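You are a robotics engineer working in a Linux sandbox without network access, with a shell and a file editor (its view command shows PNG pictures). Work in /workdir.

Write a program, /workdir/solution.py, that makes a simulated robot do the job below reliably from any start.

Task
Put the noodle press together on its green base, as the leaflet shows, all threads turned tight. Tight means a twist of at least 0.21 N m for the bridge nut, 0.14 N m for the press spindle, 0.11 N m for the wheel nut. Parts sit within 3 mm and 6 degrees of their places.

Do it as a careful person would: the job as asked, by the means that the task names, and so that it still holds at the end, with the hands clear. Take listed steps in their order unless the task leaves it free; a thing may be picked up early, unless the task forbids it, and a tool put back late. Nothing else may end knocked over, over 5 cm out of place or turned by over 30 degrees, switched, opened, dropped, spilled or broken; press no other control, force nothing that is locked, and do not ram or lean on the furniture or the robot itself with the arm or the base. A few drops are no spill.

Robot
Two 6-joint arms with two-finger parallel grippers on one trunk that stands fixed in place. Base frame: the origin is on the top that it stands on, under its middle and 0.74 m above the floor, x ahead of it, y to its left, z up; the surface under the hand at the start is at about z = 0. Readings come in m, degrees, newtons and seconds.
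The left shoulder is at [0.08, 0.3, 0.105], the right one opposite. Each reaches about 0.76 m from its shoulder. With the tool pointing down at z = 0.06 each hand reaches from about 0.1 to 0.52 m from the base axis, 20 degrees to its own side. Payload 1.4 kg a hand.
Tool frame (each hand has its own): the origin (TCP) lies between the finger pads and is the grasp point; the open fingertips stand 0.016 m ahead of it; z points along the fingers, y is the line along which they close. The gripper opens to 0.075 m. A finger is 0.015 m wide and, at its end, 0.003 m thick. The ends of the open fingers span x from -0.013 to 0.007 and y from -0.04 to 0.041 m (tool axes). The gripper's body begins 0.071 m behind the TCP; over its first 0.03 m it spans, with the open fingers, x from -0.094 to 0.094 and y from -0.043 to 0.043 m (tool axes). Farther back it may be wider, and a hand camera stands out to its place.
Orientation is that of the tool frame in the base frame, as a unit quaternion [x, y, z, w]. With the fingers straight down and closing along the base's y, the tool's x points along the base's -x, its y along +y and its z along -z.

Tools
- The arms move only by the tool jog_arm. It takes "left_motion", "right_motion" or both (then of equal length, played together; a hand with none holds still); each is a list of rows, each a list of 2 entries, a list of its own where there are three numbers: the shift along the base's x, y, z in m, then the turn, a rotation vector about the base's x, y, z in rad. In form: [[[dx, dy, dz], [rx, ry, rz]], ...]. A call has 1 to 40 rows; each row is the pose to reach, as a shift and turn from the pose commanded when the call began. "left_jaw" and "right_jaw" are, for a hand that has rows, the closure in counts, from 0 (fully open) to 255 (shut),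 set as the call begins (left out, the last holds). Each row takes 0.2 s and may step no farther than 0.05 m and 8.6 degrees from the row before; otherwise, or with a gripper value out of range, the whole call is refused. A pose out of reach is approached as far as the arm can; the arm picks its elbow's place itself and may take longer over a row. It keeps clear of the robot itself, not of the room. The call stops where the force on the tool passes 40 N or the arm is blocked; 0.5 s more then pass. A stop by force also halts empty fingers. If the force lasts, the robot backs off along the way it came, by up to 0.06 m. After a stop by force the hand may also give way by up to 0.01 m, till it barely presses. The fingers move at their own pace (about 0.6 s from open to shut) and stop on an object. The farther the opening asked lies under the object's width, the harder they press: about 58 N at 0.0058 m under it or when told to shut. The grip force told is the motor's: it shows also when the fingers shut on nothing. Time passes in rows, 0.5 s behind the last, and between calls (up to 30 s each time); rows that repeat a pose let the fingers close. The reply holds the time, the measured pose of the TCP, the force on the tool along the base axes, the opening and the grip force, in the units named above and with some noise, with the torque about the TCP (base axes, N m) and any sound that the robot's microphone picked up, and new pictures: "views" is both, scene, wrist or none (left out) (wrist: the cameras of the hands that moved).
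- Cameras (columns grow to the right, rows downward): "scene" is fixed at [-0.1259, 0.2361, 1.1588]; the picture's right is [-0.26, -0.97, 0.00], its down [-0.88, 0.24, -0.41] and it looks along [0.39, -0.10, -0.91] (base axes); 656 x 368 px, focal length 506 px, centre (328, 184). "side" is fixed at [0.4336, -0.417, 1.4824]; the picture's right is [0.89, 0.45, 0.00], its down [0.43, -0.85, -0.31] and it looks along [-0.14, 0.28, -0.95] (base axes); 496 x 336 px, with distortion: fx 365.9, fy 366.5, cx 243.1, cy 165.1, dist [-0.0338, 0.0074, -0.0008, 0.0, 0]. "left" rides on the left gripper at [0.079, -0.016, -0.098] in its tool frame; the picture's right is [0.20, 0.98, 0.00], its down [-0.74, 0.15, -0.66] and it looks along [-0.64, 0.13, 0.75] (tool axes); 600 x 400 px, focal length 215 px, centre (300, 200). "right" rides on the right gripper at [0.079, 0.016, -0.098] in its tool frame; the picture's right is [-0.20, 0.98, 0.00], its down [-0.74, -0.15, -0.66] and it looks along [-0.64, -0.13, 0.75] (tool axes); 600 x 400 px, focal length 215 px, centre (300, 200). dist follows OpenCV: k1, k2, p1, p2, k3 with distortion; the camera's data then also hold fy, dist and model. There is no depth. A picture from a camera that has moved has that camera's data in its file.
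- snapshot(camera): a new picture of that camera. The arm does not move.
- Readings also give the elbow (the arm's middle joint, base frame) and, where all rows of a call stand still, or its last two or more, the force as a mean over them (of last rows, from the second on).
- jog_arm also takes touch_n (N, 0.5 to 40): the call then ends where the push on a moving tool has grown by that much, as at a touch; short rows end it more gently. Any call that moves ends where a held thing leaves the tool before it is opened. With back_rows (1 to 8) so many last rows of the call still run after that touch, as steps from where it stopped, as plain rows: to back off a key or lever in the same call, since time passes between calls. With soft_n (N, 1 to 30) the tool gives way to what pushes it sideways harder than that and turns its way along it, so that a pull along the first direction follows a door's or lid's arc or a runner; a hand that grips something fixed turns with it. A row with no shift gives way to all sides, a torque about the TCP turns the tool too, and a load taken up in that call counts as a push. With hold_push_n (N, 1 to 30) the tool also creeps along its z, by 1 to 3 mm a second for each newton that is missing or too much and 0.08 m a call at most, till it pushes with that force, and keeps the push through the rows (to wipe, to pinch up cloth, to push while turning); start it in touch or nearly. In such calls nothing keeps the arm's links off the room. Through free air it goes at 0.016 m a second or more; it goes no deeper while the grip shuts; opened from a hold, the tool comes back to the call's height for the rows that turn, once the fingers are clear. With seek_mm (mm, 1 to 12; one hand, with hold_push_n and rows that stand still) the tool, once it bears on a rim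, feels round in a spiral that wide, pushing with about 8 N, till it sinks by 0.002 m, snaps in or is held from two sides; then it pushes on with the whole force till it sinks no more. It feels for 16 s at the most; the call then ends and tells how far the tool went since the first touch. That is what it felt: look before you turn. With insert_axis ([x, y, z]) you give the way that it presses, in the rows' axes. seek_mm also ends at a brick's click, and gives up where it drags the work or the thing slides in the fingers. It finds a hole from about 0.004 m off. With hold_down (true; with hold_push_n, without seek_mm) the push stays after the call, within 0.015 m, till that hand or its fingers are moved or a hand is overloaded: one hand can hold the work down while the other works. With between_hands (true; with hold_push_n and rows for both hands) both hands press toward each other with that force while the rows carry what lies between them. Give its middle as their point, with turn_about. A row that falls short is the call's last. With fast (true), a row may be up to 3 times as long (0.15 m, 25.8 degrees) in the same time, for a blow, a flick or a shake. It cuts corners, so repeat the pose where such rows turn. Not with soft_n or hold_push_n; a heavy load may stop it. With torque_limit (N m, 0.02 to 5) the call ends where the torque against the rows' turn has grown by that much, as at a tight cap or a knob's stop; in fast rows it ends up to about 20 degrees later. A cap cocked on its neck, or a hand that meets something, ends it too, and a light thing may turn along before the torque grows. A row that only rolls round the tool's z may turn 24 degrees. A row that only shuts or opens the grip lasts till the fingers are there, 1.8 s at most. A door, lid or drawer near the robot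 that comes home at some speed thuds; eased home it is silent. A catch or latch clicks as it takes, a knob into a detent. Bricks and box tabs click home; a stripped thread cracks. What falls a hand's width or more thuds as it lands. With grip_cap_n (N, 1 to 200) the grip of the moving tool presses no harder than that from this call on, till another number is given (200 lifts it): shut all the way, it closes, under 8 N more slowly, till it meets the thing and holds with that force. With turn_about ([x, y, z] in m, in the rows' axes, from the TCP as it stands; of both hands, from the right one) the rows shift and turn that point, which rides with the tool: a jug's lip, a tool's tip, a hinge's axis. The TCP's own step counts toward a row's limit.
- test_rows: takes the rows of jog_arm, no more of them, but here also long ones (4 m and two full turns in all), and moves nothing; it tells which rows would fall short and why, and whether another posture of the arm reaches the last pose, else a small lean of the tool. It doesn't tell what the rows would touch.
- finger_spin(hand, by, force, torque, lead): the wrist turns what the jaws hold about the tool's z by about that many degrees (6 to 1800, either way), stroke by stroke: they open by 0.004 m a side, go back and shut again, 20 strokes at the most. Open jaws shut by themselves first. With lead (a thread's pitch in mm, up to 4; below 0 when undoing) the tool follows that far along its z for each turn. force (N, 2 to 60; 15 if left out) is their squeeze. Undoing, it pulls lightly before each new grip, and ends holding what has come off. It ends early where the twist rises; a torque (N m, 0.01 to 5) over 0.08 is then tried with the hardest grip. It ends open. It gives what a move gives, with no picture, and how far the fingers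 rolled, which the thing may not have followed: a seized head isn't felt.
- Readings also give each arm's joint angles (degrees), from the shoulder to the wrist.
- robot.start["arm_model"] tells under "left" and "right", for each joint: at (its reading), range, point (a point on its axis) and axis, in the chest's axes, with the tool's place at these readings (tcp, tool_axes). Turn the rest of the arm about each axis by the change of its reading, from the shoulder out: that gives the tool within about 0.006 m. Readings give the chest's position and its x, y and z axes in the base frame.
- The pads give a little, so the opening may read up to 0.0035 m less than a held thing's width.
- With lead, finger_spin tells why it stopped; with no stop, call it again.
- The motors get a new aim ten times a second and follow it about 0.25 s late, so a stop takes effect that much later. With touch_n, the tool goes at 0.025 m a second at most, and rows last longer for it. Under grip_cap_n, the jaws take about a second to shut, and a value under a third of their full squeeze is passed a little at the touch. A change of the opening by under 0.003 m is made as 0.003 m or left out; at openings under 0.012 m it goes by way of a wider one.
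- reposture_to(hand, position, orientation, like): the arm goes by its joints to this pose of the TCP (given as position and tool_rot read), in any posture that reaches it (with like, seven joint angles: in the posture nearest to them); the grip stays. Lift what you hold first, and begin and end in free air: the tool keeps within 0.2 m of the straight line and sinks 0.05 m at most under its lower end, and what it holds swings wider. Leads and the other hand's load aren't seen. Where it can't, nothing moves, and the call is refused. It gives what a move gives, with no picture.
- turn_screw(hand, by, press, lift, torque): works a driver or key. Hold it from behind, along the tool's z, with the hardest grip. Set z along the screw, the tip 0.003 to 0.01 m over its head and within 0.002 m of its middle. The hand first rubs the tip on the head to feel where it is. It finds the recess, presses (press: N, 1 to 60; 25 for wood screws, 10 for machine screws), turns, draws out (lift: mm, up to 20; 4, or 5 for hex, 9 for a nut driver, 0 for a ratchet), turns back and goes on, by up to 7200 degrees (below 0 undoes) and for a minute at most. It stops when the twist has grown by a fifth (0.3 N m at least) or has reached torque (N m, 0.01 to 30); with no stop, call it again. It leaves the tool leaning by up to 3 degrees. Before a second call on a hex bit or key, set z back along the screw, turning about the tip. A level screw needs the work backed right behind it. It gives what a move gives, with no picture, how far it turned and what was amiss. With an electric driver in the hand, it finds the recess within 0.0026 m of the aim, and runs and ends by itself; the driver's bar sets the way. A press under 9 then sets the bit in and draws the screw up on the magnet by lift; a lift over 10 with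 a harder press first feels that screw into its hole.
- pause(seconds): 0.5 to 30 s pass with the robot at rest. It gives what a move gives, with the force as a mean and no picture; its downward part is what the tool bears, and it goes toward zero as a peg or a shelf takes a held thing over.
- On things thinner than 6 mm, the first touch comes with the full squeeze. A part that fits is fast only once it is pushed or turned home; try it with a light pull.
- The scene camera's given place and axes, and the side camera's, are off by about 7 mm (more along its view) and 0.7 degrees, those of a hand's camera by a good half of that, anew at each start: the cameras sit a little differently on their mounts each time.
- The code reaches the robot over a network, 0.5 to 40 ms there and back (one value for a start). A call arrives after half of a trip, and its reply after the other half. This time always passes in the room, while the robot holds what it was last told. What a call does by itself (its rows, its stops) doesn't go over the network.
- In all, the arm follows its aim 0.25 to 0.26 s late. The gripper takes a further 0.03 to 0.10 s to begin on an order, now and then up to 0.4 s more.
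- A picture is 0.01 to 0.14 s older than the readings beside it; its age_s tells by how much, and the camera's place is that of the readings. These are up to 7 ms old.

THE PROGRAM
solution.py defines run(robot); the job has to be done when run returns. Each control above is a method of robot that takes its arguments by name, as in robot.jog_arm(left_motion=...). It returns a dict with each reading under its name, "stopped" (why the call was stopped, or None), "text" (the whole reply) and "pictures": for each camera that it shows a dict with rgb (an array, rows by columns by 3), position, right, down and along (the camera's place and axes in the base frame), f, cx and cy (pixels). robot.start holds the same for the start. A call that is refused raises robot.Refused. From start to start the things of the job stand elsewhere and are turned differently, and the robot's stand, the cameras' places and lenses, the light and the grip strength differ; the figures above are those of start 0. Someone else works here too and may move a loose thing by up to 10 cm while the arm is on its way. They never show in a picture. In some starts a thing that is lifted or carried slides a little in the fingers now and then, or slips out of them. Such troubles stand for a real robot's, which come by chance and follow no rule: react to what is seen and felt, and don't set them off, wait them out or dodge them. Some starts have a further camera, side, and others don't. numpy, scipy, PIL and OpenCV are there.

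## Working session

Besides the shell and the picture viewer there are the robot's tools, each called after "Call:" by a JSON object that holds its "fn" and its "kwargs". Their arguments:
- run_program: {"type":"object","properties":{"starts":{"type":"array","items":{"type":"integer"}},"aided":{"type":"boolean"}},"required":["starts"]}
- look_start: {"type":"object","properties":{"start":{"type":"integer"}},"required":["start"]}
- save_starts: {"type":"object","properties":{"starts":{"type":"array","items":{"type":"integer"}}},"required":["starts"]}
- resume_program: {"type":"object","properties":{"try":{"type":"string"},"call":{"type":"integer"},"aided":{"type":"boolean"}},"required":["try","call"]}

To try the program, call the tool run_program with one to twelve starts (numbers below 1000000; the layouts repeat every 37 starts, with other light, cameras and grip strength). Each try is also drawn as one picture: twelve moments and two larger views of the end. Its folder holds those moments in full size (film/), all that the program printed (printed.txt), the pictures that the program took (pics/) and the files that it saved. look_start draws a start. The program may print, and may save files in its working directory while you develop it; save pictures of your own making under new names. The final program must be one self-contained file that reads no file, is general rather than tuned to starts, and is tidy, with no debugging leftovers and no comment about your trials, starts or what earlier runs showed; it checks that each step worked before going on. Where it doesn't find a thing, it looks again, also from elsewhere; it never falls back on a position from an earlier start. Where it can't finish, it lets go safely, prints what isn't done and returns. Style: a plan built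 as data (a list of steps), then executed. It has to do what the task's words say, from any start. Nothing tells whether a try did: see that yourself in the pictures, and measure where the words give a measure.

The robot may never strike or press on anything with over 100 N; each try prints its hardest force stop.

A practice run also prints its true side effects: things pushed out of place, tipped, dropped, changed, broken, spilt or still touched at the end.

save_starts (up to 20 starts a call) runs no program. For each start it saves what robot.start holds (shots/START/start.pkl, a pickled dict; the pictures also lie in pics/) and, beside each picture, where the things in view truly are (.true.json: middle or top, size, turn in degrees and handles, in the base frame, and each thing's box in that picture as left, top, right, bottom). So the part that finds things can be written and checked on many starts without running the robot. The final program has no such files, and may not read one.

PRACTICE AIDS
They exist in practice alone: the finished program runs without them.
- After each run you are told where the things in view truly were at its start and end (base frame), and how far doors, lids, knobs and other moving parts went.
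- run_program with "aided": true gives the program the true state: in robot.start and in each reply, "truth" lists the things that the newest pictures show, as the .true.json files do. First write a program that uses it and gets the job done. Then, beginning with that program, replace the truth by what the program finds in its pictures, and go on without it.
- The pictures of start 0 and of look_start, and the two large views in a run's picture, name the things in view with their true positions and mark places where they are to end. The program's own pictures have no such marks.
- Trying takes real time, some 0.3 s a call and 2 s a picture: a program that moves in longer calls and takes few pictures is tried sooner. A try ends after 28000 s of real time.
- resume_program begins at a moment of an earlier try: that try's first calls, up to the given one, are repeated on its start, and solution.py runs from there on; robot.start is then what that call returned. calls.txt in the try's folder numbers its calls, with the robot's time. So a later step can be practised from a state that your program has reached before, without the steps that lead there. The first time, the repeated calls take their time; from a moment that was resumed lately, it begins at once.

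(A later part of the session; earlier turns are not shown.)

View /workdir/v/a.jpg

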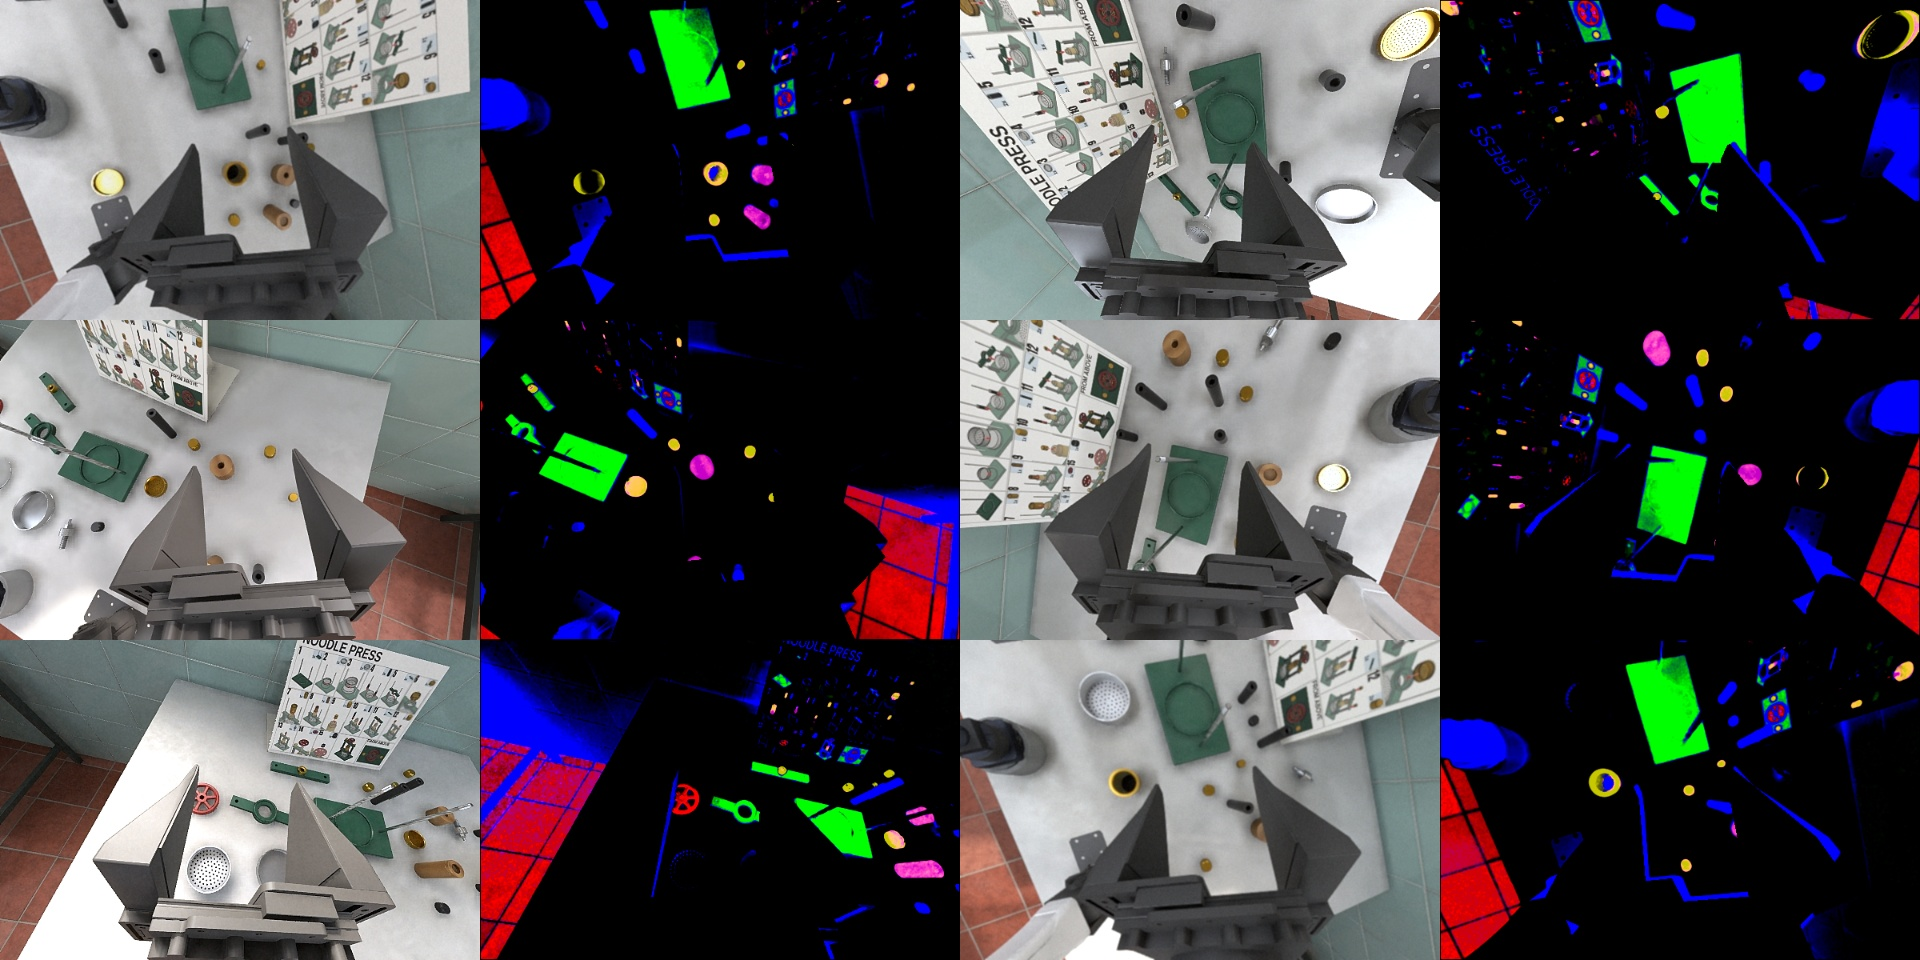

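```bash
cd /workdir; ls; ls dev src runs; wc -l src/* dev/*.py; cat src/00_head.py src/10_geom.py
```

```text
dev
pics
runs
shots
solution.py
src
start0
tab.py
v
dev:
__pycache__
build.sh
col.py
crop.py
ex.py
fing.pkl
fing0.py
fing1.py
kin.py
kin0.py
lib.py
mont.py
ov0.py
survey_opt.py
util.py
ws.py

runs:
003_start0
004_start0
005_start0
006_start0
006_start1
006_start10
006_start11
006_start2
006_start3
006_start4
006_start5
006_start6
006_start7
006_start8
006_start9

src:
00_head.py
10_geom.py
20_shapes.py
30_vision.py
   19 src/00_head.py
  145 src/10_geom.py
  170 src/20_shapes.py
  406 src/30_vision.py
   12 dev/col.py
    5 dev/crop.py
   66 dev/ex.py
   21 dev/fing0.py
   70 dev/fing1.py
   39 dev/kin.py
   17 dev/kin0.py
  740 dev/lib.py
   13 dev/mont.py
   13 dev/ov0.py
   40 dev/survey_opt.py
   22 dev/util.py
   19 dev/ws.py
 1817 total
"""Assembles the noodle press on its green base.

The hand cameras find the parts and, from the same pictures, calibrate the arms.  Each step
of PLAN is then planned (hand, grip, way), carried out and checked by sight and by feel.
"""
from collections import namedtuple
from dataclasses import dataclass

import cv2
import numpy as np
from scipy.linalg import cho_factor, cho_solve
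from scipy.ndimage import gaussian_filter1d
from scipy.spatial.transform import Rotation

MM = 0.001
DEG = np.pi / 180
UP = np.array([0.0, 0.0, 1.0])


# ---------------------------------------------------------------- poses (4 x 4, may be stacked)

def turn(axis, angle):
    """Pose that turns about the x, y or z axis (0, 1, 2)."""
    angle = np.asarray(angle, float)
    i, j = (axis + 1) % 3, (axis + 2) % 3
    pose = np.zeros(angle.shape + (4, 4))
    pose[..., axis, axis] = pose[..., 3, 3] = 1
    pose[..., i, i] = pose[..., j, j] = np.cos(angle)
    pose[..., j, i] = np.sin(angle)
    pose[..., i, j] = -pose[..., j, i]
    return pose


def shift(x=0.0, y=0.0, z=0.0):
    offset = np.stack(np.broadcast_arrays(x, y, z), -1)
    pose = np.zeros(offset.shape[:-1] + (4, 4)) + np.eye(4)
    pose[..., :3, 3] = offset
    return pose


def make_pose(position, rotation):
    pose = shift(*position)
    pose[:3, :3] = rotation
    return pose


def inverse(pose):
    out = pose.copy()
    out[..., :3, :3] = np.swapaxes(pose[..., :3, :3], -1, -2)
    out[..., :3, 3:] = -out[..., :3, :3] @ pose[..., :3, 3:]
    return out


def carry(pose, points):
    """Points (n x 3) of the pose's frame in its parent's frame."""
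    return points @ np.swapaxes(pose[..., :3, :3], -1, -2) + pose[..., None, :3, 3]


def nudged(pose, step):
    """The pose shifted by step[:3] and turned about its origin by step[3:] (parent's axes)."""
    return make_pose(pose[:3, 3] + step[:3], Rotation.from_rotvec(step[3:]).as_matrix() @ pose[:3, :3])


def step_between(start, end):
    spin = Rotation.from_matrix(end[..., :3, :3] @ np.swapaxes(start[..., :3, :3], -1, -2))
    return np.concatenate([end[..., :3, 3] - start[..., :3, 3], spin.as_rotvec()], -1)


def twists(axes, origin):
    """Columns: motion (at the base's origin) of shifts along and turns about three axes."""
    out = np.zeros((6, 6))
    out[:3, :3] = out[3:, 3:] = axes
    out[:3, 3:] = np.cross(origin, axes.T).T
    return out


def length(vectors):
    return np.sqrt((vectors * vectors).sum(-1))


def unit(vectors):
    return vectors / np.maximum(length(vectors), 1e-12)[..., None]


def yaw_of(pose):
    return np.arctan2(pose[..., 1, 0], pose[..., 0, 0])


def wrap(angle, period=2 * np.pi):
    return (angle + period / 2) % period - period / 2


def ramp(value, zero, one):
    return np.clip((value - zero) / (one - zero), 0, 1)


# ---------------------------------------------------------------- arm kinematics

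SIDE = {"left": 1.0, "right": -1.0}
OTHER = {"left": "right", "right": "left"}
JOINT_LOW = np.array([-148, -88, 2, -88, -88, -118]) * DEG
JOINT_HIGH = np.array([148, 118, 175, 88, 88, 118]) * DEG
JOINT_AXES = (2, 1, 1, 1, 2, 0)
SHOULDER, UPPER_ARM, FOREARM, WRIST = 0.02, 0.264, (0.245, 0.06), 0.074
FLANGE = shift(0.1663, 0, -0.044) @ turn(1, np.pi / 2)
FULL_OPENING = 0.075


def arm_root(hand):
    return np.array([0.06, 0.3 * SIDE[hand], 0.105])


def link_poses(hand, q):
    """Poses of the six links and of the tool."""
    links = [shift(*arm_root(hand)) @ turn(2, q[..., 0])]
    links.append(links[-1] @ shift(SHOULDER) @ turn(1, q[..., 1]))
    links.append(links[-1] @ shift(z=UPPER_ARM) @ turn(1, q[..., 2] - np.pi / 2))
    links.append(links[-1] @ shift(FOREARM[0], 0, FOREARM[1]) @ turn(1, q[..., 3]))
    links.append(links[-1] @ shift(WRIST) @ turn(2, q[..., 4]))
    links.append(links[-1] @ turn(0, q[..., 5]))
    return links + [links[-1] @ FLANGE]


def tool_pose(hand, q):
    return link_poses(hand, q)[-1]


def joint_twists(links):
    axes = np.array([link[:3, axis] for link, axis in zip(links, JOINT_AXES)])
    points = np.array([link[:3, 3] for link in links[:6]])
    return np.c_[np.cross(points, axes), axes].T


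def solve_joints(hand, tool):
    """Joint angles for tool poses, and how far they stay from the arm's limits (rad)."""
    wrist = tool @ inverse(FLANGE)
    at = wrist[..., :3, 3] - arm_root(hand)
    swing = np.arctan2(at[..., 1], at[..., 0])
    local = turn(2, -swing) @ wrist
    pitch = np.arctan2(-local[..., 2, 0], local[..., 0, 0])
    out = np.hypot(at[..., 0], at[..., 1]) - SHOULDER - WRIST * np.cos(pitch)
    high = at[..., 2] + WRIST * np.sin(pitch)
    fore = np.hypot(*FOREARM)
    bend = np.arccos(np.clip((out**2 + high**2 - UPPER_ARM**2 - fore**2) / (2 * UPPER_ARM * fore), -1, 1))
    shoulder = np.arctan2(out, high) - np.arctan2(fore * np.sin(bend), UPPER_ARM + fore * np.cos(bend))
    elbow = bend + np.arctan2(FOREARM[1], FOREARM[0])
    q = np.stack([swing, shoulder, elbow, pitch + np.pi / 2 - shoulder - elbow,
                  np.arcsin(np.clip(local[..., 1, 0], -1, 1)),
                  np.arctan2(-local[..., 1, 2], local[..., 1, 1])], -1)
    return q, np.minimum(np.minimum(q - JOINT_LOW, JOINT_HIGH - q).min(-1), bend - 16 * DEG)


def read_joints(hand, reply):
    """Joint angles from a reply, sharpened by its finer reading of the tool's position."""
    told, side = reply[hand + "_joint angles"], SIDE[hand]
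    q = np.array([-side * told[0], told[1], told[3], told[4], side * (told[5] - 90), -side * told[6]]) * DEG
    links = link_poses(hand, q)
    pose = make_pose(reply[hand + "_position"], Rotation.from_quat(reply[hand + "_tool_rot"]).as_matrix())
    weight = 1 / np.repeat([0.12 * MM, 0.05 * DEG], 3)
    slope = weight[:, None] * np.linalg.solve(twists(np.eye(3), pose[:3, 3]), joint_twists(links))
    return q + np.linalg.solve(slope.T @ slope + np.eye(6) / (0.035 * DEG) ** 2,
                               slope.T @ (weight * step_between(links[-1], pose)))
```

```bash
cd /workdir; cat src/20_shapes.py
```

```text
# ---------------------------------------------------------------- the things

Piece = namedtuple("Piece", "colour x half radius low high bevel bore")


def tube(colour, radius, low, high, bevel=0.8, bore=0.0, x=0.0):
    """A round piece about the z axis; sizes in mm."""
    return Piece(colour, x * MM, None, radius * MM, low * MM, high * MM, bevel * MM, bore * MM)


def slab(colour, half_x, half_y, low, high, bevel=0.8):
    return Piece(colour, 0.0, (half_x * MM, half_y * MM), 0.0, low * MM, high * MM, bevel * MM, 0.0)


ROD_X = 80.0
SHAPES = {
    "base": [slab("green", 110, 70, 0, 12, 2), tube("green", 56, 10, 16),
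             tube("steel", 5, 12, 205, 1.5, x=ROD_X), tube("steel", 5, 12, 205, 1.5, x=-ROD_X)],
    "drip pan": [tube("steel", 51, 0, 17, bore=49)],
    "noodle sieve": [tube("steel", 47, 0, 26, bore=45)],
    "short pillar": [tube("dark", 11.5, 0, 55)],
    "tall pillar": [tube("dark", 11.5, 0, 100)],
    "barrel yoke": [slab("green", 97, 15, 0, 10), tube("green", 33, 0, 10, bore=21), tube("green", 31, 8, 16)],
    "noodle die": [tube("brass", 27, 0, 14)],
    "dough barrel": [tube("brass", 23, 0, 12), tube("brass", 24.5, 10, 58), tube("brass", 26, 56, 60)],
    "wooden plunger": [tube("wood", 20, 0, 79)],
    "thrust pad": [tube("brass", 10, 0, 18)],
    "press bridge": [slab("green", 97, 15, 0, 14), tube("brass", 12, 12, 24)],
    "bridge nut": [tube("brass", 14, 0, 20, 1.5)],
    "press spindle": [tube("steel", 6, 0, 27), tube("steel", 13, 25, 47), tube("steel", 7, 45, 59),
                      tube("steel", 3, 57, 71)],
    "hand wheel": [tube("red", 44, 0, 12, 2, bore=36)],
    "wheel nut": [tube("dark", 12, 0, 16, 1.5)],
    "wooden block": [tube("wood", 28, 0, 40)],
}

# Outline of the left gripper as its camera sees it (tool frame, mm; the right one is its mirror
# image).  The key tells which way a line slides as the jaws open.
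GRIPPER_OUTLINE = {
    1: [[(-27.9, 20.6, -70.2), (7.4, 22.4, -69.55), (8.2, 21.5, -50.6), (8.3, 6.2, -15.1), (7.8, 1.6, 13.0)],
        [(6.9, -0.4, 13.5), (-5.9, -1.2, 9.7), (-50.0, 1.2, -42.2)],
        [(8.1, -24.0, -65.1), (7.7, -34.0, -65.2)], [(4.0, -35.5, -65.8), (-8.0, -35.5, -65.8)]],
    -1: [[(7.8, -1.6, 13.0), (8.3, -6.2, -15.1), (8.3, -23.3, -56.1), (8.3, -23.3, -63.7), (-24.0, -23.1, -63.8)],
         [(-50.0, -1.2, -42.2), (-5.9, 1.2, 9.7), (6.9, 0.4, 13.5)]],
    0: [[(0.6, -3.0, -71.55), (0.8, -26.0, -71.6)]],
}
# Convex blocks of the gripper that hide things from its camera: (slide, corners).
FINGER = np.array([(8.3, 23.3, -70), (8.3, 23.3, -53), (8, 1.6, 13.5), (7, 0, 13.5), (-6, -1, 10), (-70, 0, -66),
                   (8.3, 0, -70), (-70, 23, -70)])
GRIPPER_BLOCKS = [(1, FINGER), (-1, FINGER * [1, -1, 1]),
                  (1, np.array([(x, y, z) for x in (-25, 8.3) for y in (-35.5, 23) for z in (-72, -65)])),
                  (0, np.array([(x, y, z) for x in (-80, 0.8) for y in (-42, 42) for z in (-105, -71.5)]))]


def on_gripper(hand, points, slide, opening):
    """Points of the tables above in the tool's frame."""
    return (np.asarray(points) * MM + [0, slide * opening / 2, 0]) * [1, SIDE[hand], 1]


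def gripper_contour(hand, opening):
    """Points on the gripper's outline and the outline's direction there."""
    points, tangents = [], []
    for slide, lines in GRIPPER_OUTLINE.items():
        for line in lines:
            corners = on_gripper(hand, line, slide, opening)
            for a, b in zip(corners, corners[1:]):
                for share in np.linspace(0.15, 0.85, int(np.clip(length(b - a) / 0.003, 4, 12))):
                    points.append(a + share * (b - a))
                    tangents.append(unit(b - a) * SIDE[hand])
    return np.array(points), np.array(tangents)


def piece_contour(piece, eye, spacing):
    """Points on a piece's outline as seen from the eye, and the surface normals there."""
    bevel, centre = piece.bevel, np.array([piece.x, 0, 0])
    if piece.half:
        rim, outward = [], []
        for axis in (0, 1):
            along = piece.half[1 - axis] - 2 * bevel
            for sign in (1, -1):
                side = np.zeros((int(np.clip(2 * along / spacing, 3, 30)), 3))
                outward.append(side + sign * np.eye(3)[axis])
                side[:, axis] = sign * (piece.half[axis] - bevel)
                side[:, 1 - axis] = np.linspace(-along, along, len(side) + 2)[1:-1]
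                rim.append(side)
        rim, outward = np.vstack(rim), np.vstack(outward)
    else:
        angles = np.linspace(0, 2 * np.pi, int(np.clip(2 * np.pi * piece.radius / spacing, 12, 64)), endpoint=False)
        outward = np.c_[np.cos(angles), np.sin(angles), 0 * angles]
        rim = centre + outward * (piece.radius - bevel)
    points, normals = [], []
    for height, face in ((piece.high - bevel, UP), (piece.low + bevel, -UP)):
        core = rim + height * UP
        sideways, upward = ((eye - core) * outward).sum(1), (eye - core) @ face
        on = sideways * upward < 0
        points.append(core[on])
        normals.append(unit(np.abs(upward[on, None]) * outward[on] + np.abs(sideways[on, None]) * face))
    away = length((eye - centre)[:2])
    if not piece.half and away > 1.1 * piece.radius:
        count = int(np.clip((piece.high - piece.low) * away / length(eye - centre) / spacing, 1, 30))
        heights = np.linspace(piece.low + bevel, piece.high - bevel, 2 * count + 1)[1::2]
        for sign in (1, -1):
            angle = np.arctan2(eye[1], eye[0] - piece.x) + sign * np.arccos(piece.radius / away)
            normal = np.array([np.cos(angle), np.sin(angle), 0])
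            points.append(centre + normal * (piece.radius - bevel) + heights[:, None] * UP)
            normals.append(np.tile(normal, (count, 1)))
    normals = np.vstack(normals)
    return np.vstack(points) + bevel * normals, normals


def piece_hides(piece, eye, points):
    """Which points lie in or behind the piece, seen from the eye."""
    rays = points - eye
    rays = np.where(np.abs(rays) < 1e-9, 1e-9, rays)
    bounds = [(2, piece.low, piece.high)]
    if piece.half:
        bounds += [(axis, -piece.half[axis], piece.half[axis]) for axis in (0, 1)]
        enter, leave = np.zeros(len(rays)), np.ones(len(rays))
    else:
        start = eye[:2] - [piece.x, 0]
        a, b = (rays[:, :2] ** 2).sum(1), rays[:, :2] @ start
        root = np.sqrt(np.maximum(b * b - a * (start @ start - piece.radius**2), 0))
        enter, leave = np.maximum((-b - root) / a, 0), np.minimum((-b + root) / a, 1)
    for axis, low, high in bounds:
        first, second = (low - eye[axis]) / rays[:, axis], (high - eye[axis]) / rays[:, axis]
        enter = np.maximum(enter, np.minimum(first, second))
        leave = np.minimum(leave, np.maximum(first, second))
    return enter < leave


def ball_row(start, end, radius, count):
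    return np.c_[np.linspace(start, end, count), np.linspace(*np.broadcast_to(radius, 2), count)] * MM


# The robot as balls (x, y, z, radius), by link.
LINK_BALLS = {
    1: ball_row((0, 0, 40), (0, 0, 264), (42, 52), 6),
    2: np.vstack([ball_row((20, 0, 50), (245, 0, 60), (42, 40), 7)]),
    3: np.vstack([ball_row((35, 0, 35), (74, 0, 70), 38, 3), ball_row((74, 0, 35), (74, 0, 0), 36, 2)]),
}
PALM_BALLS = np.vstack([ball_row((-44, 0, -135), (-44, 0, -108), 36, 2)]
                       + [ball_row((x, -30, -84), (x, 30, -84), 15, 4) for x in (-80, -57, -33, -10)])
CAMERA_BALLS = np.vstack([ball_row((-10, -6, -125), (70, -16, -108), 8, 8), [[0.084, -0.017, -0.104, 0.017]]])
FINGER_BALLS = np.vstack([ball_row((4, 2, 11), (4, 3, -16), (4, 4.5), 5), ball_row((-5, 2, 9), (-21, 3, -14), (4, 5), 5),
                          ball_row((1, 6, -27), (-3, 11, -60), (7, 13), 4),
                          ball_row((-28, 6, -26), (-56, 11, -62), (7, 12), 4),
                          ball_row((-9, 3, -13), (-28, 11, -60), (5, 13), 4)])
MAST_BALLS = np.vstack([ball_row((0, 0, 15), (0, 0, 70), (55, 45), 2), ball_row((0, 0, 120), (-40, 0, 600), (45, 110), 7)])


def hand_balls(hand, opening):
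    """The gripper and its camera as balls in the tool's frame; the fingers come last."""
    finger = FINGER_BALLS + [0, opening / 2, 0, 0]
    return np.vstack([PALM_BALLS, CAMERA_BALLS * [1, SIDE[hand], 1, 1], finger, finger * [1, -1, 1, 1]])


def place_balls(pose, balls):
    centres = carry(pose, balls[:, :3])
    return np.concatenate([centres, np.broadcast_to(balls[:, 3:], centres.shape[:-1] + (1,))], -1)


def arm_balls(links):
    return np.concatenate([place_balls(links[i], balls) for i, balls in LINK_BALLS.items()], -2)


def foot_balls(hand):
    x, y, _ = arm_root(hand) / MM
    return ball_row((x, y, 20), (x + 15, y, 105), 52, 3)
```

```bash
cd /workdir; cat src/30_vision.py
```

```text
# ---------------------------------------------------------------- pictures

def camera_mount(hand):
    side = SIDE[hand]
    axes = np.array([[0.203 * side, 0.9792, 0.0005], [-0.738, 0.153 * side, -0.657], [-0.6434, 0.133 * side, 0.754]])
    return make_pose([0.0787, -0.0162 * side, -0.0977], Rotation.from_matrix(axes.T).as_matrix())


def sample(image, pixels, mode=cv2.INTER_LINEAR):
    """Values of an image at an array (n x m x 2) of picture coordinates."""
    pixels = (pixels - 0.5).astype(np.float32)
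    return cv2.remap(image, pixels[..., 0], pixels[..., 1], mode, borderMode=cv2.BORDER_REPLICATE)


def likeness(colour, rgb):
    """How much (0 to 1) colours look like a material; the table is about (1, 1, 1)."""
    red, green, blue = rgb[..., 0], rgb[..., 1], rgb[..., 2]
    warmth, verdure = (red - blue) / (red + 0.1), (green - red) / (green + 0.1)
    if colour == "green":
        return ramp(verdure, 0.14, 0.26) * ramp((green - blue) / (green + 0.1), 0.0, 0.08)
    if colour == "steel":
        return np.ones_like(red)
    if colour == "dark":
        return ramp(np.maximum(red, green), 0.62, 0.42) * ramp(warmth, 0.35, 0.2) * ramp(verdure, 0.24, 0.14)
    hue = (green - blue) / np.maximum(red - blue, 0.02)
    if colour == "red":
        return ramp(warmth, 0.25, 0.42) * ramp(hue, 0.3, 0.18)
    if colour == "wood":
        return ramp(warmth, 0.2, 0.34) * ramp(hue, 0.2, 0.32) * ramp(hue, 0.68, 0.56)
    return ramp(warmth, 0.25, 0.45) * ramp(hue, 0.46, 0.6)


class View:
    """One picture, with what the arms read when it was taken."""

    def __init__(self, camera, picture, stances):
        self.camera, self.stances = camera, stances
        self.raw = np.asarray(picture["rgb"])
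        self.focal = np.array([picture["f"], picture.get("fy", picture["f"])])
        self.centre = np.array([picture["cx"], picture["cy"]])
        self.bulge = picture["dist"][:2] if "dist" in picture else (0.0, 0.0)
        self.size = np.array(self.raw.shape[1::-1])
        self.rgb = self.open = None

    def develop(self, white):
        self.rgb = self.raw.astype(np.float32) / np.float32(white)

    def project(self, points):
        """Picture coordinates of points in the camera's frame."""
        flat = np.clip(points[..., :2] / np.maximum(points[..., 2:], 0.005), -20, 20)
        square = np.minimum((flat * flat).sum(-1, keepdims=True), 1.5)
        return flat * (1 + square * (self.bulge[0] + square * self.bulge[1])) * self.focal + self.centre

    def rays(self, pixels):
        flat = (pixels - self.centre) / self.focal
        square = (flat * flat).sum(-1, keepdims=True)
        flat = flat / (1 + square * (self.bulge[0] + square * self.bulge[1]))
        return unit(np.concatenate([flat, np.ones_like(square)], -1))

    def mask_gripper(self, mount):
        """Notes which pixels show the room, not the camera's own gripper."""
        hidden = np.zeros(self.raw.shape[:2], np.uint8)
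        if mount is not None:
            for slide, corners in GRIPPER_BLOCKS:
                points = on_gripper(self.camera, corners, slide, self.stances[self.camera].opening)
                pixels = self.project(carry(inverse(mount), points))
                cv2.fillConvexPoly(hidden, cv2.convexHull(pixels.astype(np.int32)), 1)
        hidden[[0, -1]] = hidden[:, [0, -1]] = 1
        self.open = cv2.distanceTransform(1 - hidden, cv2.DIST_L2, 3)

    def is_open(self, pixels, margin=3.0):
        column, row = np.moveaxis(np.clip(pixels, 0, self.size - 1).astype(int), -1, 0)
        return self.open[row, column] > margin

    def edge_scores(self, pixels, normals, colours, reach):
        """Along each normal: the offsets, how well an outline fits at each, and the contrast."""
        offsets = np.arange(-reach - 3, reach + 3.1, 0.5)
        line = pixels[:, None] + normals[:, None] * offsets[:, None]
        aside = normals[:, None, ::-1] * [0.8, -0.8]
        rgb = (sample(self.rgb, line - aside) + sample(self.rgb, line) + sample(self.rgb, line + aside)) / 3
        contrast = 2 * length(gaussian_filter1d(rgb, 1.2, axis=1, order=1))[:, 6:-6]
        score = contrast / (contrast + 0.1)
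        for colour in set(colours) - {"steel"}:
            rows = colours == colour
            if colour == "gripper":
                grey = rgb[rows].mean(-1)
                score[rows] *= grey[:, 9:-3] > grey[:, 3:-9]
            else:
                like = likeness(colour, rgb[rows])
                score[rows] *= np.maximum(like[:, 3:-9], like[:, 1:-11]) * (1 - 0.9 * like[:, 11:-1])
        return offsets[6:-6], score, contrast


# ---------------------------------------------------------------- what is believed, and how surely

class Belief:
    """A joint Gaussian over named blocks of unknowns."""

    def __init__(self):
        self.index, self.mean, self.cov = {}, np.zeros(0), np.zeros((0, 0))

    def __getitem__(self, key):
        return self.mean[self.index[key]]

    def put(self, key, spread, slope=None):
        """(Re)starts a block at zero: slope times the present errors, plus noise of its own."""
        noise = np.diag(np.square(spread)) if np.ndim(spread) == 1 else spread
        count = len(self.mean)
        slope = np.zeros((len(noise), count)) if slope is None else slope
        shared = slope @ self.cov
        self.cov = np.block([[self.cov, shared.T], [shared, shared @ slope.T + noise]])
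        self.mean = np.r_[self.mean, np.zeros(len(noise))]
        self.index[key] = np.arange(count, len(self.mean))
        self.drop()

    def drop(self, *keys):
        for key in keys:
            self.index.pop(key, None)
        kept = np.sort(np.concatenate(list(self.index.values())))
        self.mean, self.cov = self.mean[kept], self.cov[np.ix_(kept, kept)]
        self.index = {key: np.searchsorted(kept, rows) for key, rows in self.index.items()}


@dataclass(eq=False)
class Stance:
    """One resting posture of an arm."""
    hand: str
    q: np.ndarray
    opening: float


@dataclass(eq=False)
class Thing:
    """A thing whose pose is its anchor, in the base frame or its holder's, plus a believed error."""
    kind: str
    anchor: np.ndarray
    holder: str = None
    fitted: bool = False


Match = namedtuple("Match", "view thing points normals targets weights expected detail")

LINK_MASSES = {1: (1.3, (0, 0, 0.13)), 2: (0.9, (0.12, 0, 0.055)), 3: (0.45, (0.06, 0, 0.05)),
               4: (0.4, (0, 0, 0)), 5: (0.6, (0.07, 0, 0))}
ARM_SPREAD = np.r_[np.full(6, 1.0 * DEG), np.full(3, 3 * MM), np.full(3, 3 * DEG), np.full(4, 0.003)]
MOUNT_SPREAD = np.r_[2.7 * MM, 2.7 * MM, 4.7 * MM, np.full(3, 0.25 * DEG)]
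STANCE_SPREAD = np.full(6, 0.15 * DEG)


def gravity_torques(links):
    axes = joint_twists(links)
    torques = np.zeros(6)
    for i, (mass, centre) in LINK_MASSES.items():
        point = carry(links[i], np.array([centre]))[0]
        torques[:i + 1] -= 9.81 * mass * (axes[2] + np.cross(axes[3:].T, point)[:, 2])[:i + 1]
    return torques


class World:
    """The things, the arms' errors and the cameras' mounts, all estimated together from outlines."""

    def __init__(self):
        self.belief, self.things, self.stances = Belief(), [], {}
        self.mounts = {hand: camera_mount(hand) for hand in SIDE}
        self.white = {}
        for hand in SIDE:
            self.belief.put(("arm", hand), ARM_SPREAD)
            self.belief.put(("mount", hand), MOUNT_SPREAD)

    def note(self, reply, keep=False):
        """Takes in the arms' readings; keep lets earlier views still be fitted."""
        for hand in SIDE:
            new, old = Stance(hand, read_joints(hand, reply), reply[hand + "_gripper_width"]), self.stances.get(hand)
            slope, kept = np.zeros((6, len(self.belief.mean))), 0.0
            if old:
                kept = 0.98 * np.exp(-length(new.q - old.q) / 0.5)
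                slope[:, self.belief.index[old]] = kept * np.eye(6)
            error = slope @ self.belief.mean
            self.belief.put(new, STANCE_SPREAD * np.sqrt(1 - kept**2), slope)
            self.belief.mean[self.belief.index[new]] = error
            self.stances = {**self.stances, hand: new}
        if not keep:
            self.belief.drop(*[key for key in self.belief.index
                               if isinstance(key, Stance) and key is not self.stances[key.hand]])

    def add(self, kind, pose, spread):
        thing = Thing(kind, pose)
        self.things.append(thing)
        self.belief.put(thing, spread)
        return thing

    def remove(self, thing):
        self.things.remove(thing)
        self.belief.drop(thing)

    # Each of the next methods gives a pose and how it moves with the unknowns (6 x n).

    def arm_at(self, hand, q):
        """Where the tool truly is when the joints read q."""
        error, columns = self.belief["arm", hand], self.belief.index["arm", hand]
        load = gravity_torques(link_poses(hand, q))[1:5]
        links = link_poses(hand, q + error[:6] + np.r_[0, error[12:16] * load, 0])
        pose, axes = links[-1] @ nudged(np.eye(4), error[6:12]), joint_twists(links)
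        slope = np.zeros((6, len(self.belief.mean)))
        slope[:, columns] = np.c_[axes, twists(pose[:3, :3], pose[:3, 3]), axes[:, 1:5] * load]
        return pose, slope

    def tool_at(self, stance):
        pose, slope = self.arm_at(stance.hand, stance.q + self.belief[stance])
        slope[:, self.belief.index[stance]] = slope[:, self.belief.index["arm", stance.hand][:6]]
        return pose, slope

    def camera_at(self, view):
        pose, slope = self.frame_at(view.stances.get(view.camera))
        pose = pose @ self.mount(view.camera)
        slope[:, self.belief.index["mount", view.camera]] = twists(pose[:3, :3], pose[:3, 3])
        return pose, slope

    def thing_at(self, thing, stances=None):
        frame, slope = self.frame_at((stances or self.stances).get(thing.holder))
        pose = frame @ self.local(thing)
        slope[:, self.belief.index[thing]] = twists(frame[:3, :3], pose[:3, 3])
        return pose, slope

    def frame_at(self, stance):
        return self.tool_at(stance) if stance else (np.eye(4), np.zeros((6, len(self.belief.mean))))

    def mount(self, camera):
        return self.mounts[camera] @ nudged(np.eye(4), self.belief["mount", camera])

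    def local(self, thing):
        return nudged(thing.anchor, self.belief[thing])

    def pose(self, thing):
        return self.thing_at(thing)[0] if thing.holder else self.local(thing)

    def tool(self, hand):
        return self.tool_at(self.stances[hand])[0]

    def view(self, camera, picture):
        """Prepares a picture: its colours are scaled so that the table is white."""
        if camera not in self.mounts:
            axes = np.array([picture["right"], picture["down"], picture["along"]]).T
            self.mounts[camera] = make_pose(picture["position"], Rotation.from_matrix(axes).as_matrix())
            self.belief.put(("mount", camera), 1.8 * MOUNT_SPREAD)
        view = View(camera, picture, self.stances)
        view.mask_gripper(self.mount(camera) if camera in SIDE else None)
        pose = self.camera_at(view)[0]
        pixels = np.mgrid[4:view.size[0]:8, 4:view.size[1]:8].reshape(2, -1).T
        rays = view.rays(pixels) @ pose[:3, :3].T
        spots = pose[:3, 3] - rays * pose[2, 3] / np.minimum(rays[:, 2:], -1e-3)
        rgb = cv2.blur(view.raw, (3, 3))[pixels[:, 1], pixels[:, 0]].astype(float)
        plain = (rgb.min(1) > 0.72 * rgb.max(1)) & (rgb[:, 1] < 1.12 * rgb[:, 0]) & (rgb.max(1) < 248) & (rgb.min(1) > 60)
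        table = rgb[plain & view.is_open(pixels, 12) & (length(spots[:, :2] - [0.33, 0]) < 0.6)]
        if len(table) > 100 or camera not in self.white:
            self.white[camera] = np.median(table if len(table) else rgb, 0)
        view.develop(self.white[camera])
        return view

    def outlines(self, view, things):
        """For each thing the points of its outline that the view should show."""
        camera = self.camera_at(view)[0]
        eye = camera[:3, 3]
        poses = {thing: self.thing_at(thing, view.stances)[0] for thing in {*self.things, *things}}
        eyes = {thing: carry(inverse(pose), eye[None])[0] for thing, pose in poses.items()}
        rows = []
        for number, thing in enumerate(things):
            pixel = max(length(eyes[thing]), 0.05) / view.focal[0]
            for which, piece in enumerate(SHAPES[thing.kind]):
                points, normals = piece_contour(piece, eyes[thing], 3 * pixel)
                placed = carry(poses[thing], points)
                beside = placed + normals @ poses[thing][:3, :3].T * 1.5 * length(placed - eye)[:, None] / view.focal[0]
                rows.append(np.c_[points, placed, beside, normals, np.tile([number, which], (len(points), 1))])
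        rows = np.vstack(rows)
        seen = carry(inverse(camera), rows[:, 3:6])
        rows = rows[(seen[:, 2] > 0.02) & view.is_open(view.project(seen))]
        for thing, pose in poses.items():
            local = carry(inverse(pose), rows[:, 6:9])
            rows = rows[~np.any([piece_hides(piece, eyes[thing], local) for piece in SHAPES[thing.kind]], 0)]
        rows = rows[~self.robot_hides(view, eye, rows[:, 3:6])]
        pixels = view.project(carry(inverse(camera), rows[:, 3:6]))
        normals = unit(view.project(carry(inverse(camera), rows[:, 6:9])) - pixels)
        tangents = np.cross(rows[:, 6:9] - rows[:, 3:6], rows[:, 3:6] - eye)
        across = unit(view.project(carry(inverse(camera), rows[:, 3:6] + 1e-4 * unit(tangents))) - pixels)[:, ::-1] * [1, -1]
        normals = across * np.sign((across * normals).sum(1, keepdims=True))
        return {thing: (rows[own, :3], pixels[own], normals[own], rows[own, 13].astype(int), rows[own, 9:12])
                for number, thing in enumerate(things) for own in [rows[:, 12] == number] if own.sum() >= 5}

    def robot_hides(self, view, eye, points):
        balls = [MAST_BALLS[:3]]
        for hand, stance in view.stances.items():
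            balls += [foot_balls(hand), arm_balls(link_poses(hand, stance.q))]
            if hand != view.camera:
                balls.append(place_balls(self.tool_at(stance)[0], hand_balls(hand, stance.opening)))
        balls = np.vstack(balls)
        centres, distance = balls[:, :3] - eye, length(points - eye)
        along = unit(points - eye) @ centres.T
        return ((along > 0) & (along < distance[:, None]) & (length(centres) ** 2 - along**2 < balls[:, 3] ** 2)).any(1)

    def pixel_slopes(self, view, camera, points, normals):
        """How far points (base frame) move along picture normals for a motion against the camera."""
        seen = carry(inverse(camera), points)
        depth, scaled = np.maximum(seen[:, 2:], 0.005), normals * view.focal
        pull = np.c_[scaled / depth, -(scaled * seen[:, :2]).sum(1, keepdims=True) / depth**2] @ camera[:3, :3].T
        return view.project(seen), np.c_[pull, np.cross(points, pull)]

    def match(self, view, thing, outline, least_reach=0.0):
        """Finds the outline in the picture: first as a whole, then point by point."""
        points, pixels, normals, pieces, detail = outline
        (camera, camera_slope), (pose, slope) = self.camera_at(view), self.thing_at(thing, view.stances)
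        middle = np.tile(carry(pose, points).mean(0), (2, 1))
        moves = self.pixel_slopes(view, camera, middle, np.eye(2))[1] @ (slope - camera_slope)
        doubt = moves @ self.belief.cov @ moves.T + np.eye(2) * (0.7**2 + (least_reach / 3) ** 2)
        reach = int(np.clip(3 * np.sqrt(np.linalg.eigvalsh(doubt)[1]), 2, 30))
        colours = np.array([piece.colour for piece in SHAPES[thing.kind]])[pieces]
        offsets, score, contrast = view.edge_scores(pixels, normals, colours, reach + 4)
        shifts = np.mgrid[-reach:reach + 1, -reach:reach + 1].reshape(2, -1).T
        shifts = shifts[length(shifts) <= reach]
        columns = np.rint(2 * (shifts @ normals.T - offsets[0])).astype(int)
        total = score[np.arange(len(score)), columns].mean(1)
        best = shifts[np.argmax(total - 0.012 * (shifts @ np.linalg.inv(doubt) * shifts).sum(1))]
        found, weights = nearest_edges(offsets, score, contrast, normals @ best, 1.5 + 0.08 * reach)
        return Match(view, thing, points, normals, (pixels * normals).sum(1) + found, weights, len(points), (pieces, detail))

    def misfit(self, match, camera=None):
        """A match's distances (px) from the believed outline, and their slopes."""
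        camera, camera_slope = camera or self.camera_at(match.view)
        pose, slope = (self.thing_at(match.thing, match.view.stances) if match.thing
                       else self.tool_at(match.view.stances[match.view.camera]))
        pixels, pull = self.pixel_slopes(match.view, camera, carry(pose, match.points), match.normals)
        return (pixels * match.normals).sum(1) - match.targets, pull, slope - camera_slope

    def adjust(self, prior, matches, softness):
        """Sets the belief to the prior (mean, information) improved by the matches."""
        for width in (3 * softness, 1.5 * softness, softness):
            information, push = prior[1].copy(), prior[1] @ (self.belief.mean - prior[0])
            cameras = {view: self.camera_at(view) for view in {match.view for match in matches}}
            for match in matches:
                miss, pull, slope = self.misfit(match, cameras[match.view])
                weights = match.weights / (1 + (miss / width) ** 2) ** 2 / 0.35**2
                # A whole outline may be seen a little shifted or swollen.
                terms = np.c_[pull, miss, match.normals, np.ones(len(miss))]
                sums = terms.T @ (terms * weights[:, None])
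                sums = sums[:7, :7] - sums[:7, 7:] @ np.linalg.solve(sums[7:, 7:] + np.eye(3) / 0.15**2, sums[7:, :7])
                used = np.flatnonzero(np.abs(slope).sum(0))
                information[np.ix_(used, used)] += slope[:, used].T @ sums[:6, :6] @ slope[:, used]
                push += slope.T @ sums[:6, 6]
            factor = cho_factor(information)
            self.belief.mean = self.belief.mean - cho_solve(factor, push)
        self.belief.cov = cho_solve(factor, np.eye(len(push)))

    def prior(self):
        return self.belief.mean.copy(), cho_solve(cho_factor(self.belief.cov), np.eye(len(self.belief.mean)))

    def support(self, match):
        """The share of an outline that was found where it is now believed to be."""
        return float(((np.abs(self.misfit(match)[0]) < 1.0) & (match.weights > 0)).mean())

    def fit(self, views, rounds=3, prior=None, least_reach=0.0):
        """Improves the belief by the outlines in the views; returns the matches."""
        prior = prior or self.prior()
        for left in range(rounds)[::-1]:
            matches = [self.match(view, thing, outline, least_reach * left / rounds)
                       for view in views for thing, outline in self.outlines(view, self.things).items()]
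            good = [match for match in matches
                    if ((match.weights > 0).mean() if left else self.support(match)) > 0.4]
            self.adjust(prior, good, 1.0 + 1.5 * left)
        return matches

    def fit_mount(self, views):
        """Finds how a hand's camera sits on its gripper from the gripper's outline."""
        hand, prior = views[0].camera, self.prior()
        points, tangents = gripper_contour(hand, views[0].stances[hand].opening)

        def outline():
            seen = inverse(self.mount(hand))
            pixels = views[0].project(carry(seen, points))
            return pixels, unit(views[0].project(carry(seen, points + 1e-4 * tangents)) - pixels)[:, ::-1] * [-1, 1]

        trials = np.mgrid[-10:10.1:1, -10:10.1:1, -16:16.1:1.6].reshape(3, -1).T * MM
        pixels = views[0].project(carry(inverse(self.mounts[hand]), points) - trials[:, None])
        shade = cv2.GaussianBlur(np.mean([np.log(view.rgb.mean(2) + 0.1) for view in views], 0), (0, 0), 2)
        rise = (sample(np.dstack(np.gradient(shade)[::-1]), pixels) * outline()[1]).sum(2)
        self.belief.mean[self.belief.index["mount", hand][:3]] = trials[np.clip(rise, -0.02, 0.06).mean(1).argmax()]
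        for reach in (4, 3, 2):
            pixels, normals = outline()
            scores = [view.edge_scores(pixels, normals, np.full(len(points), "gripper"), reach) for view in views]
            offsets, score, contrast = (np.mean(values, 0) for values in zip(*scores))
            found, weights = nearest_edges(offsets, score, contrast, np.zeros(len(points)), reach)
            self.adjust(prior, [Match(views[0], None, points, normals, (pixels * normals).sum(1) + found, weights, 0, None)],
                        reach / 3)
        for view in views:
            view.mask_gripper(self.mount(hand))


def nearest_edges(offsets, score, contrast, expected, width):
    """For each row the best edge near the expected offset, and its weight (0: none)."""
    peak = np.zeros(score.shape, bool)
    peak[:, 1:-1] = (contrast[:, 1:-1] > contrast[:, :-2]) & (contrast[:, 1:-1] >= contrast[:, 2:])
    merit = score * peak * np.exp(-0.5 * ((offsets - expected[:, None]) / width) ** 2)
    rows, best = np.arange(len(score)), np.clip(merit.argmax(1), 1, len(offsets) - 2)
    before, at, after = (contrast[rows, best + i] for i in (-1, 0, 1))
    fine = np.clip(0.25 * (before - after) / np.minimum(before - 2 * at + after, -1e-9), -0.5, 0.5)
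    return offsets[best] + fine, np.where(merit[rows, best] > 0.15, ramp(score[rows, best], 0.25, 0.7), 0)
```

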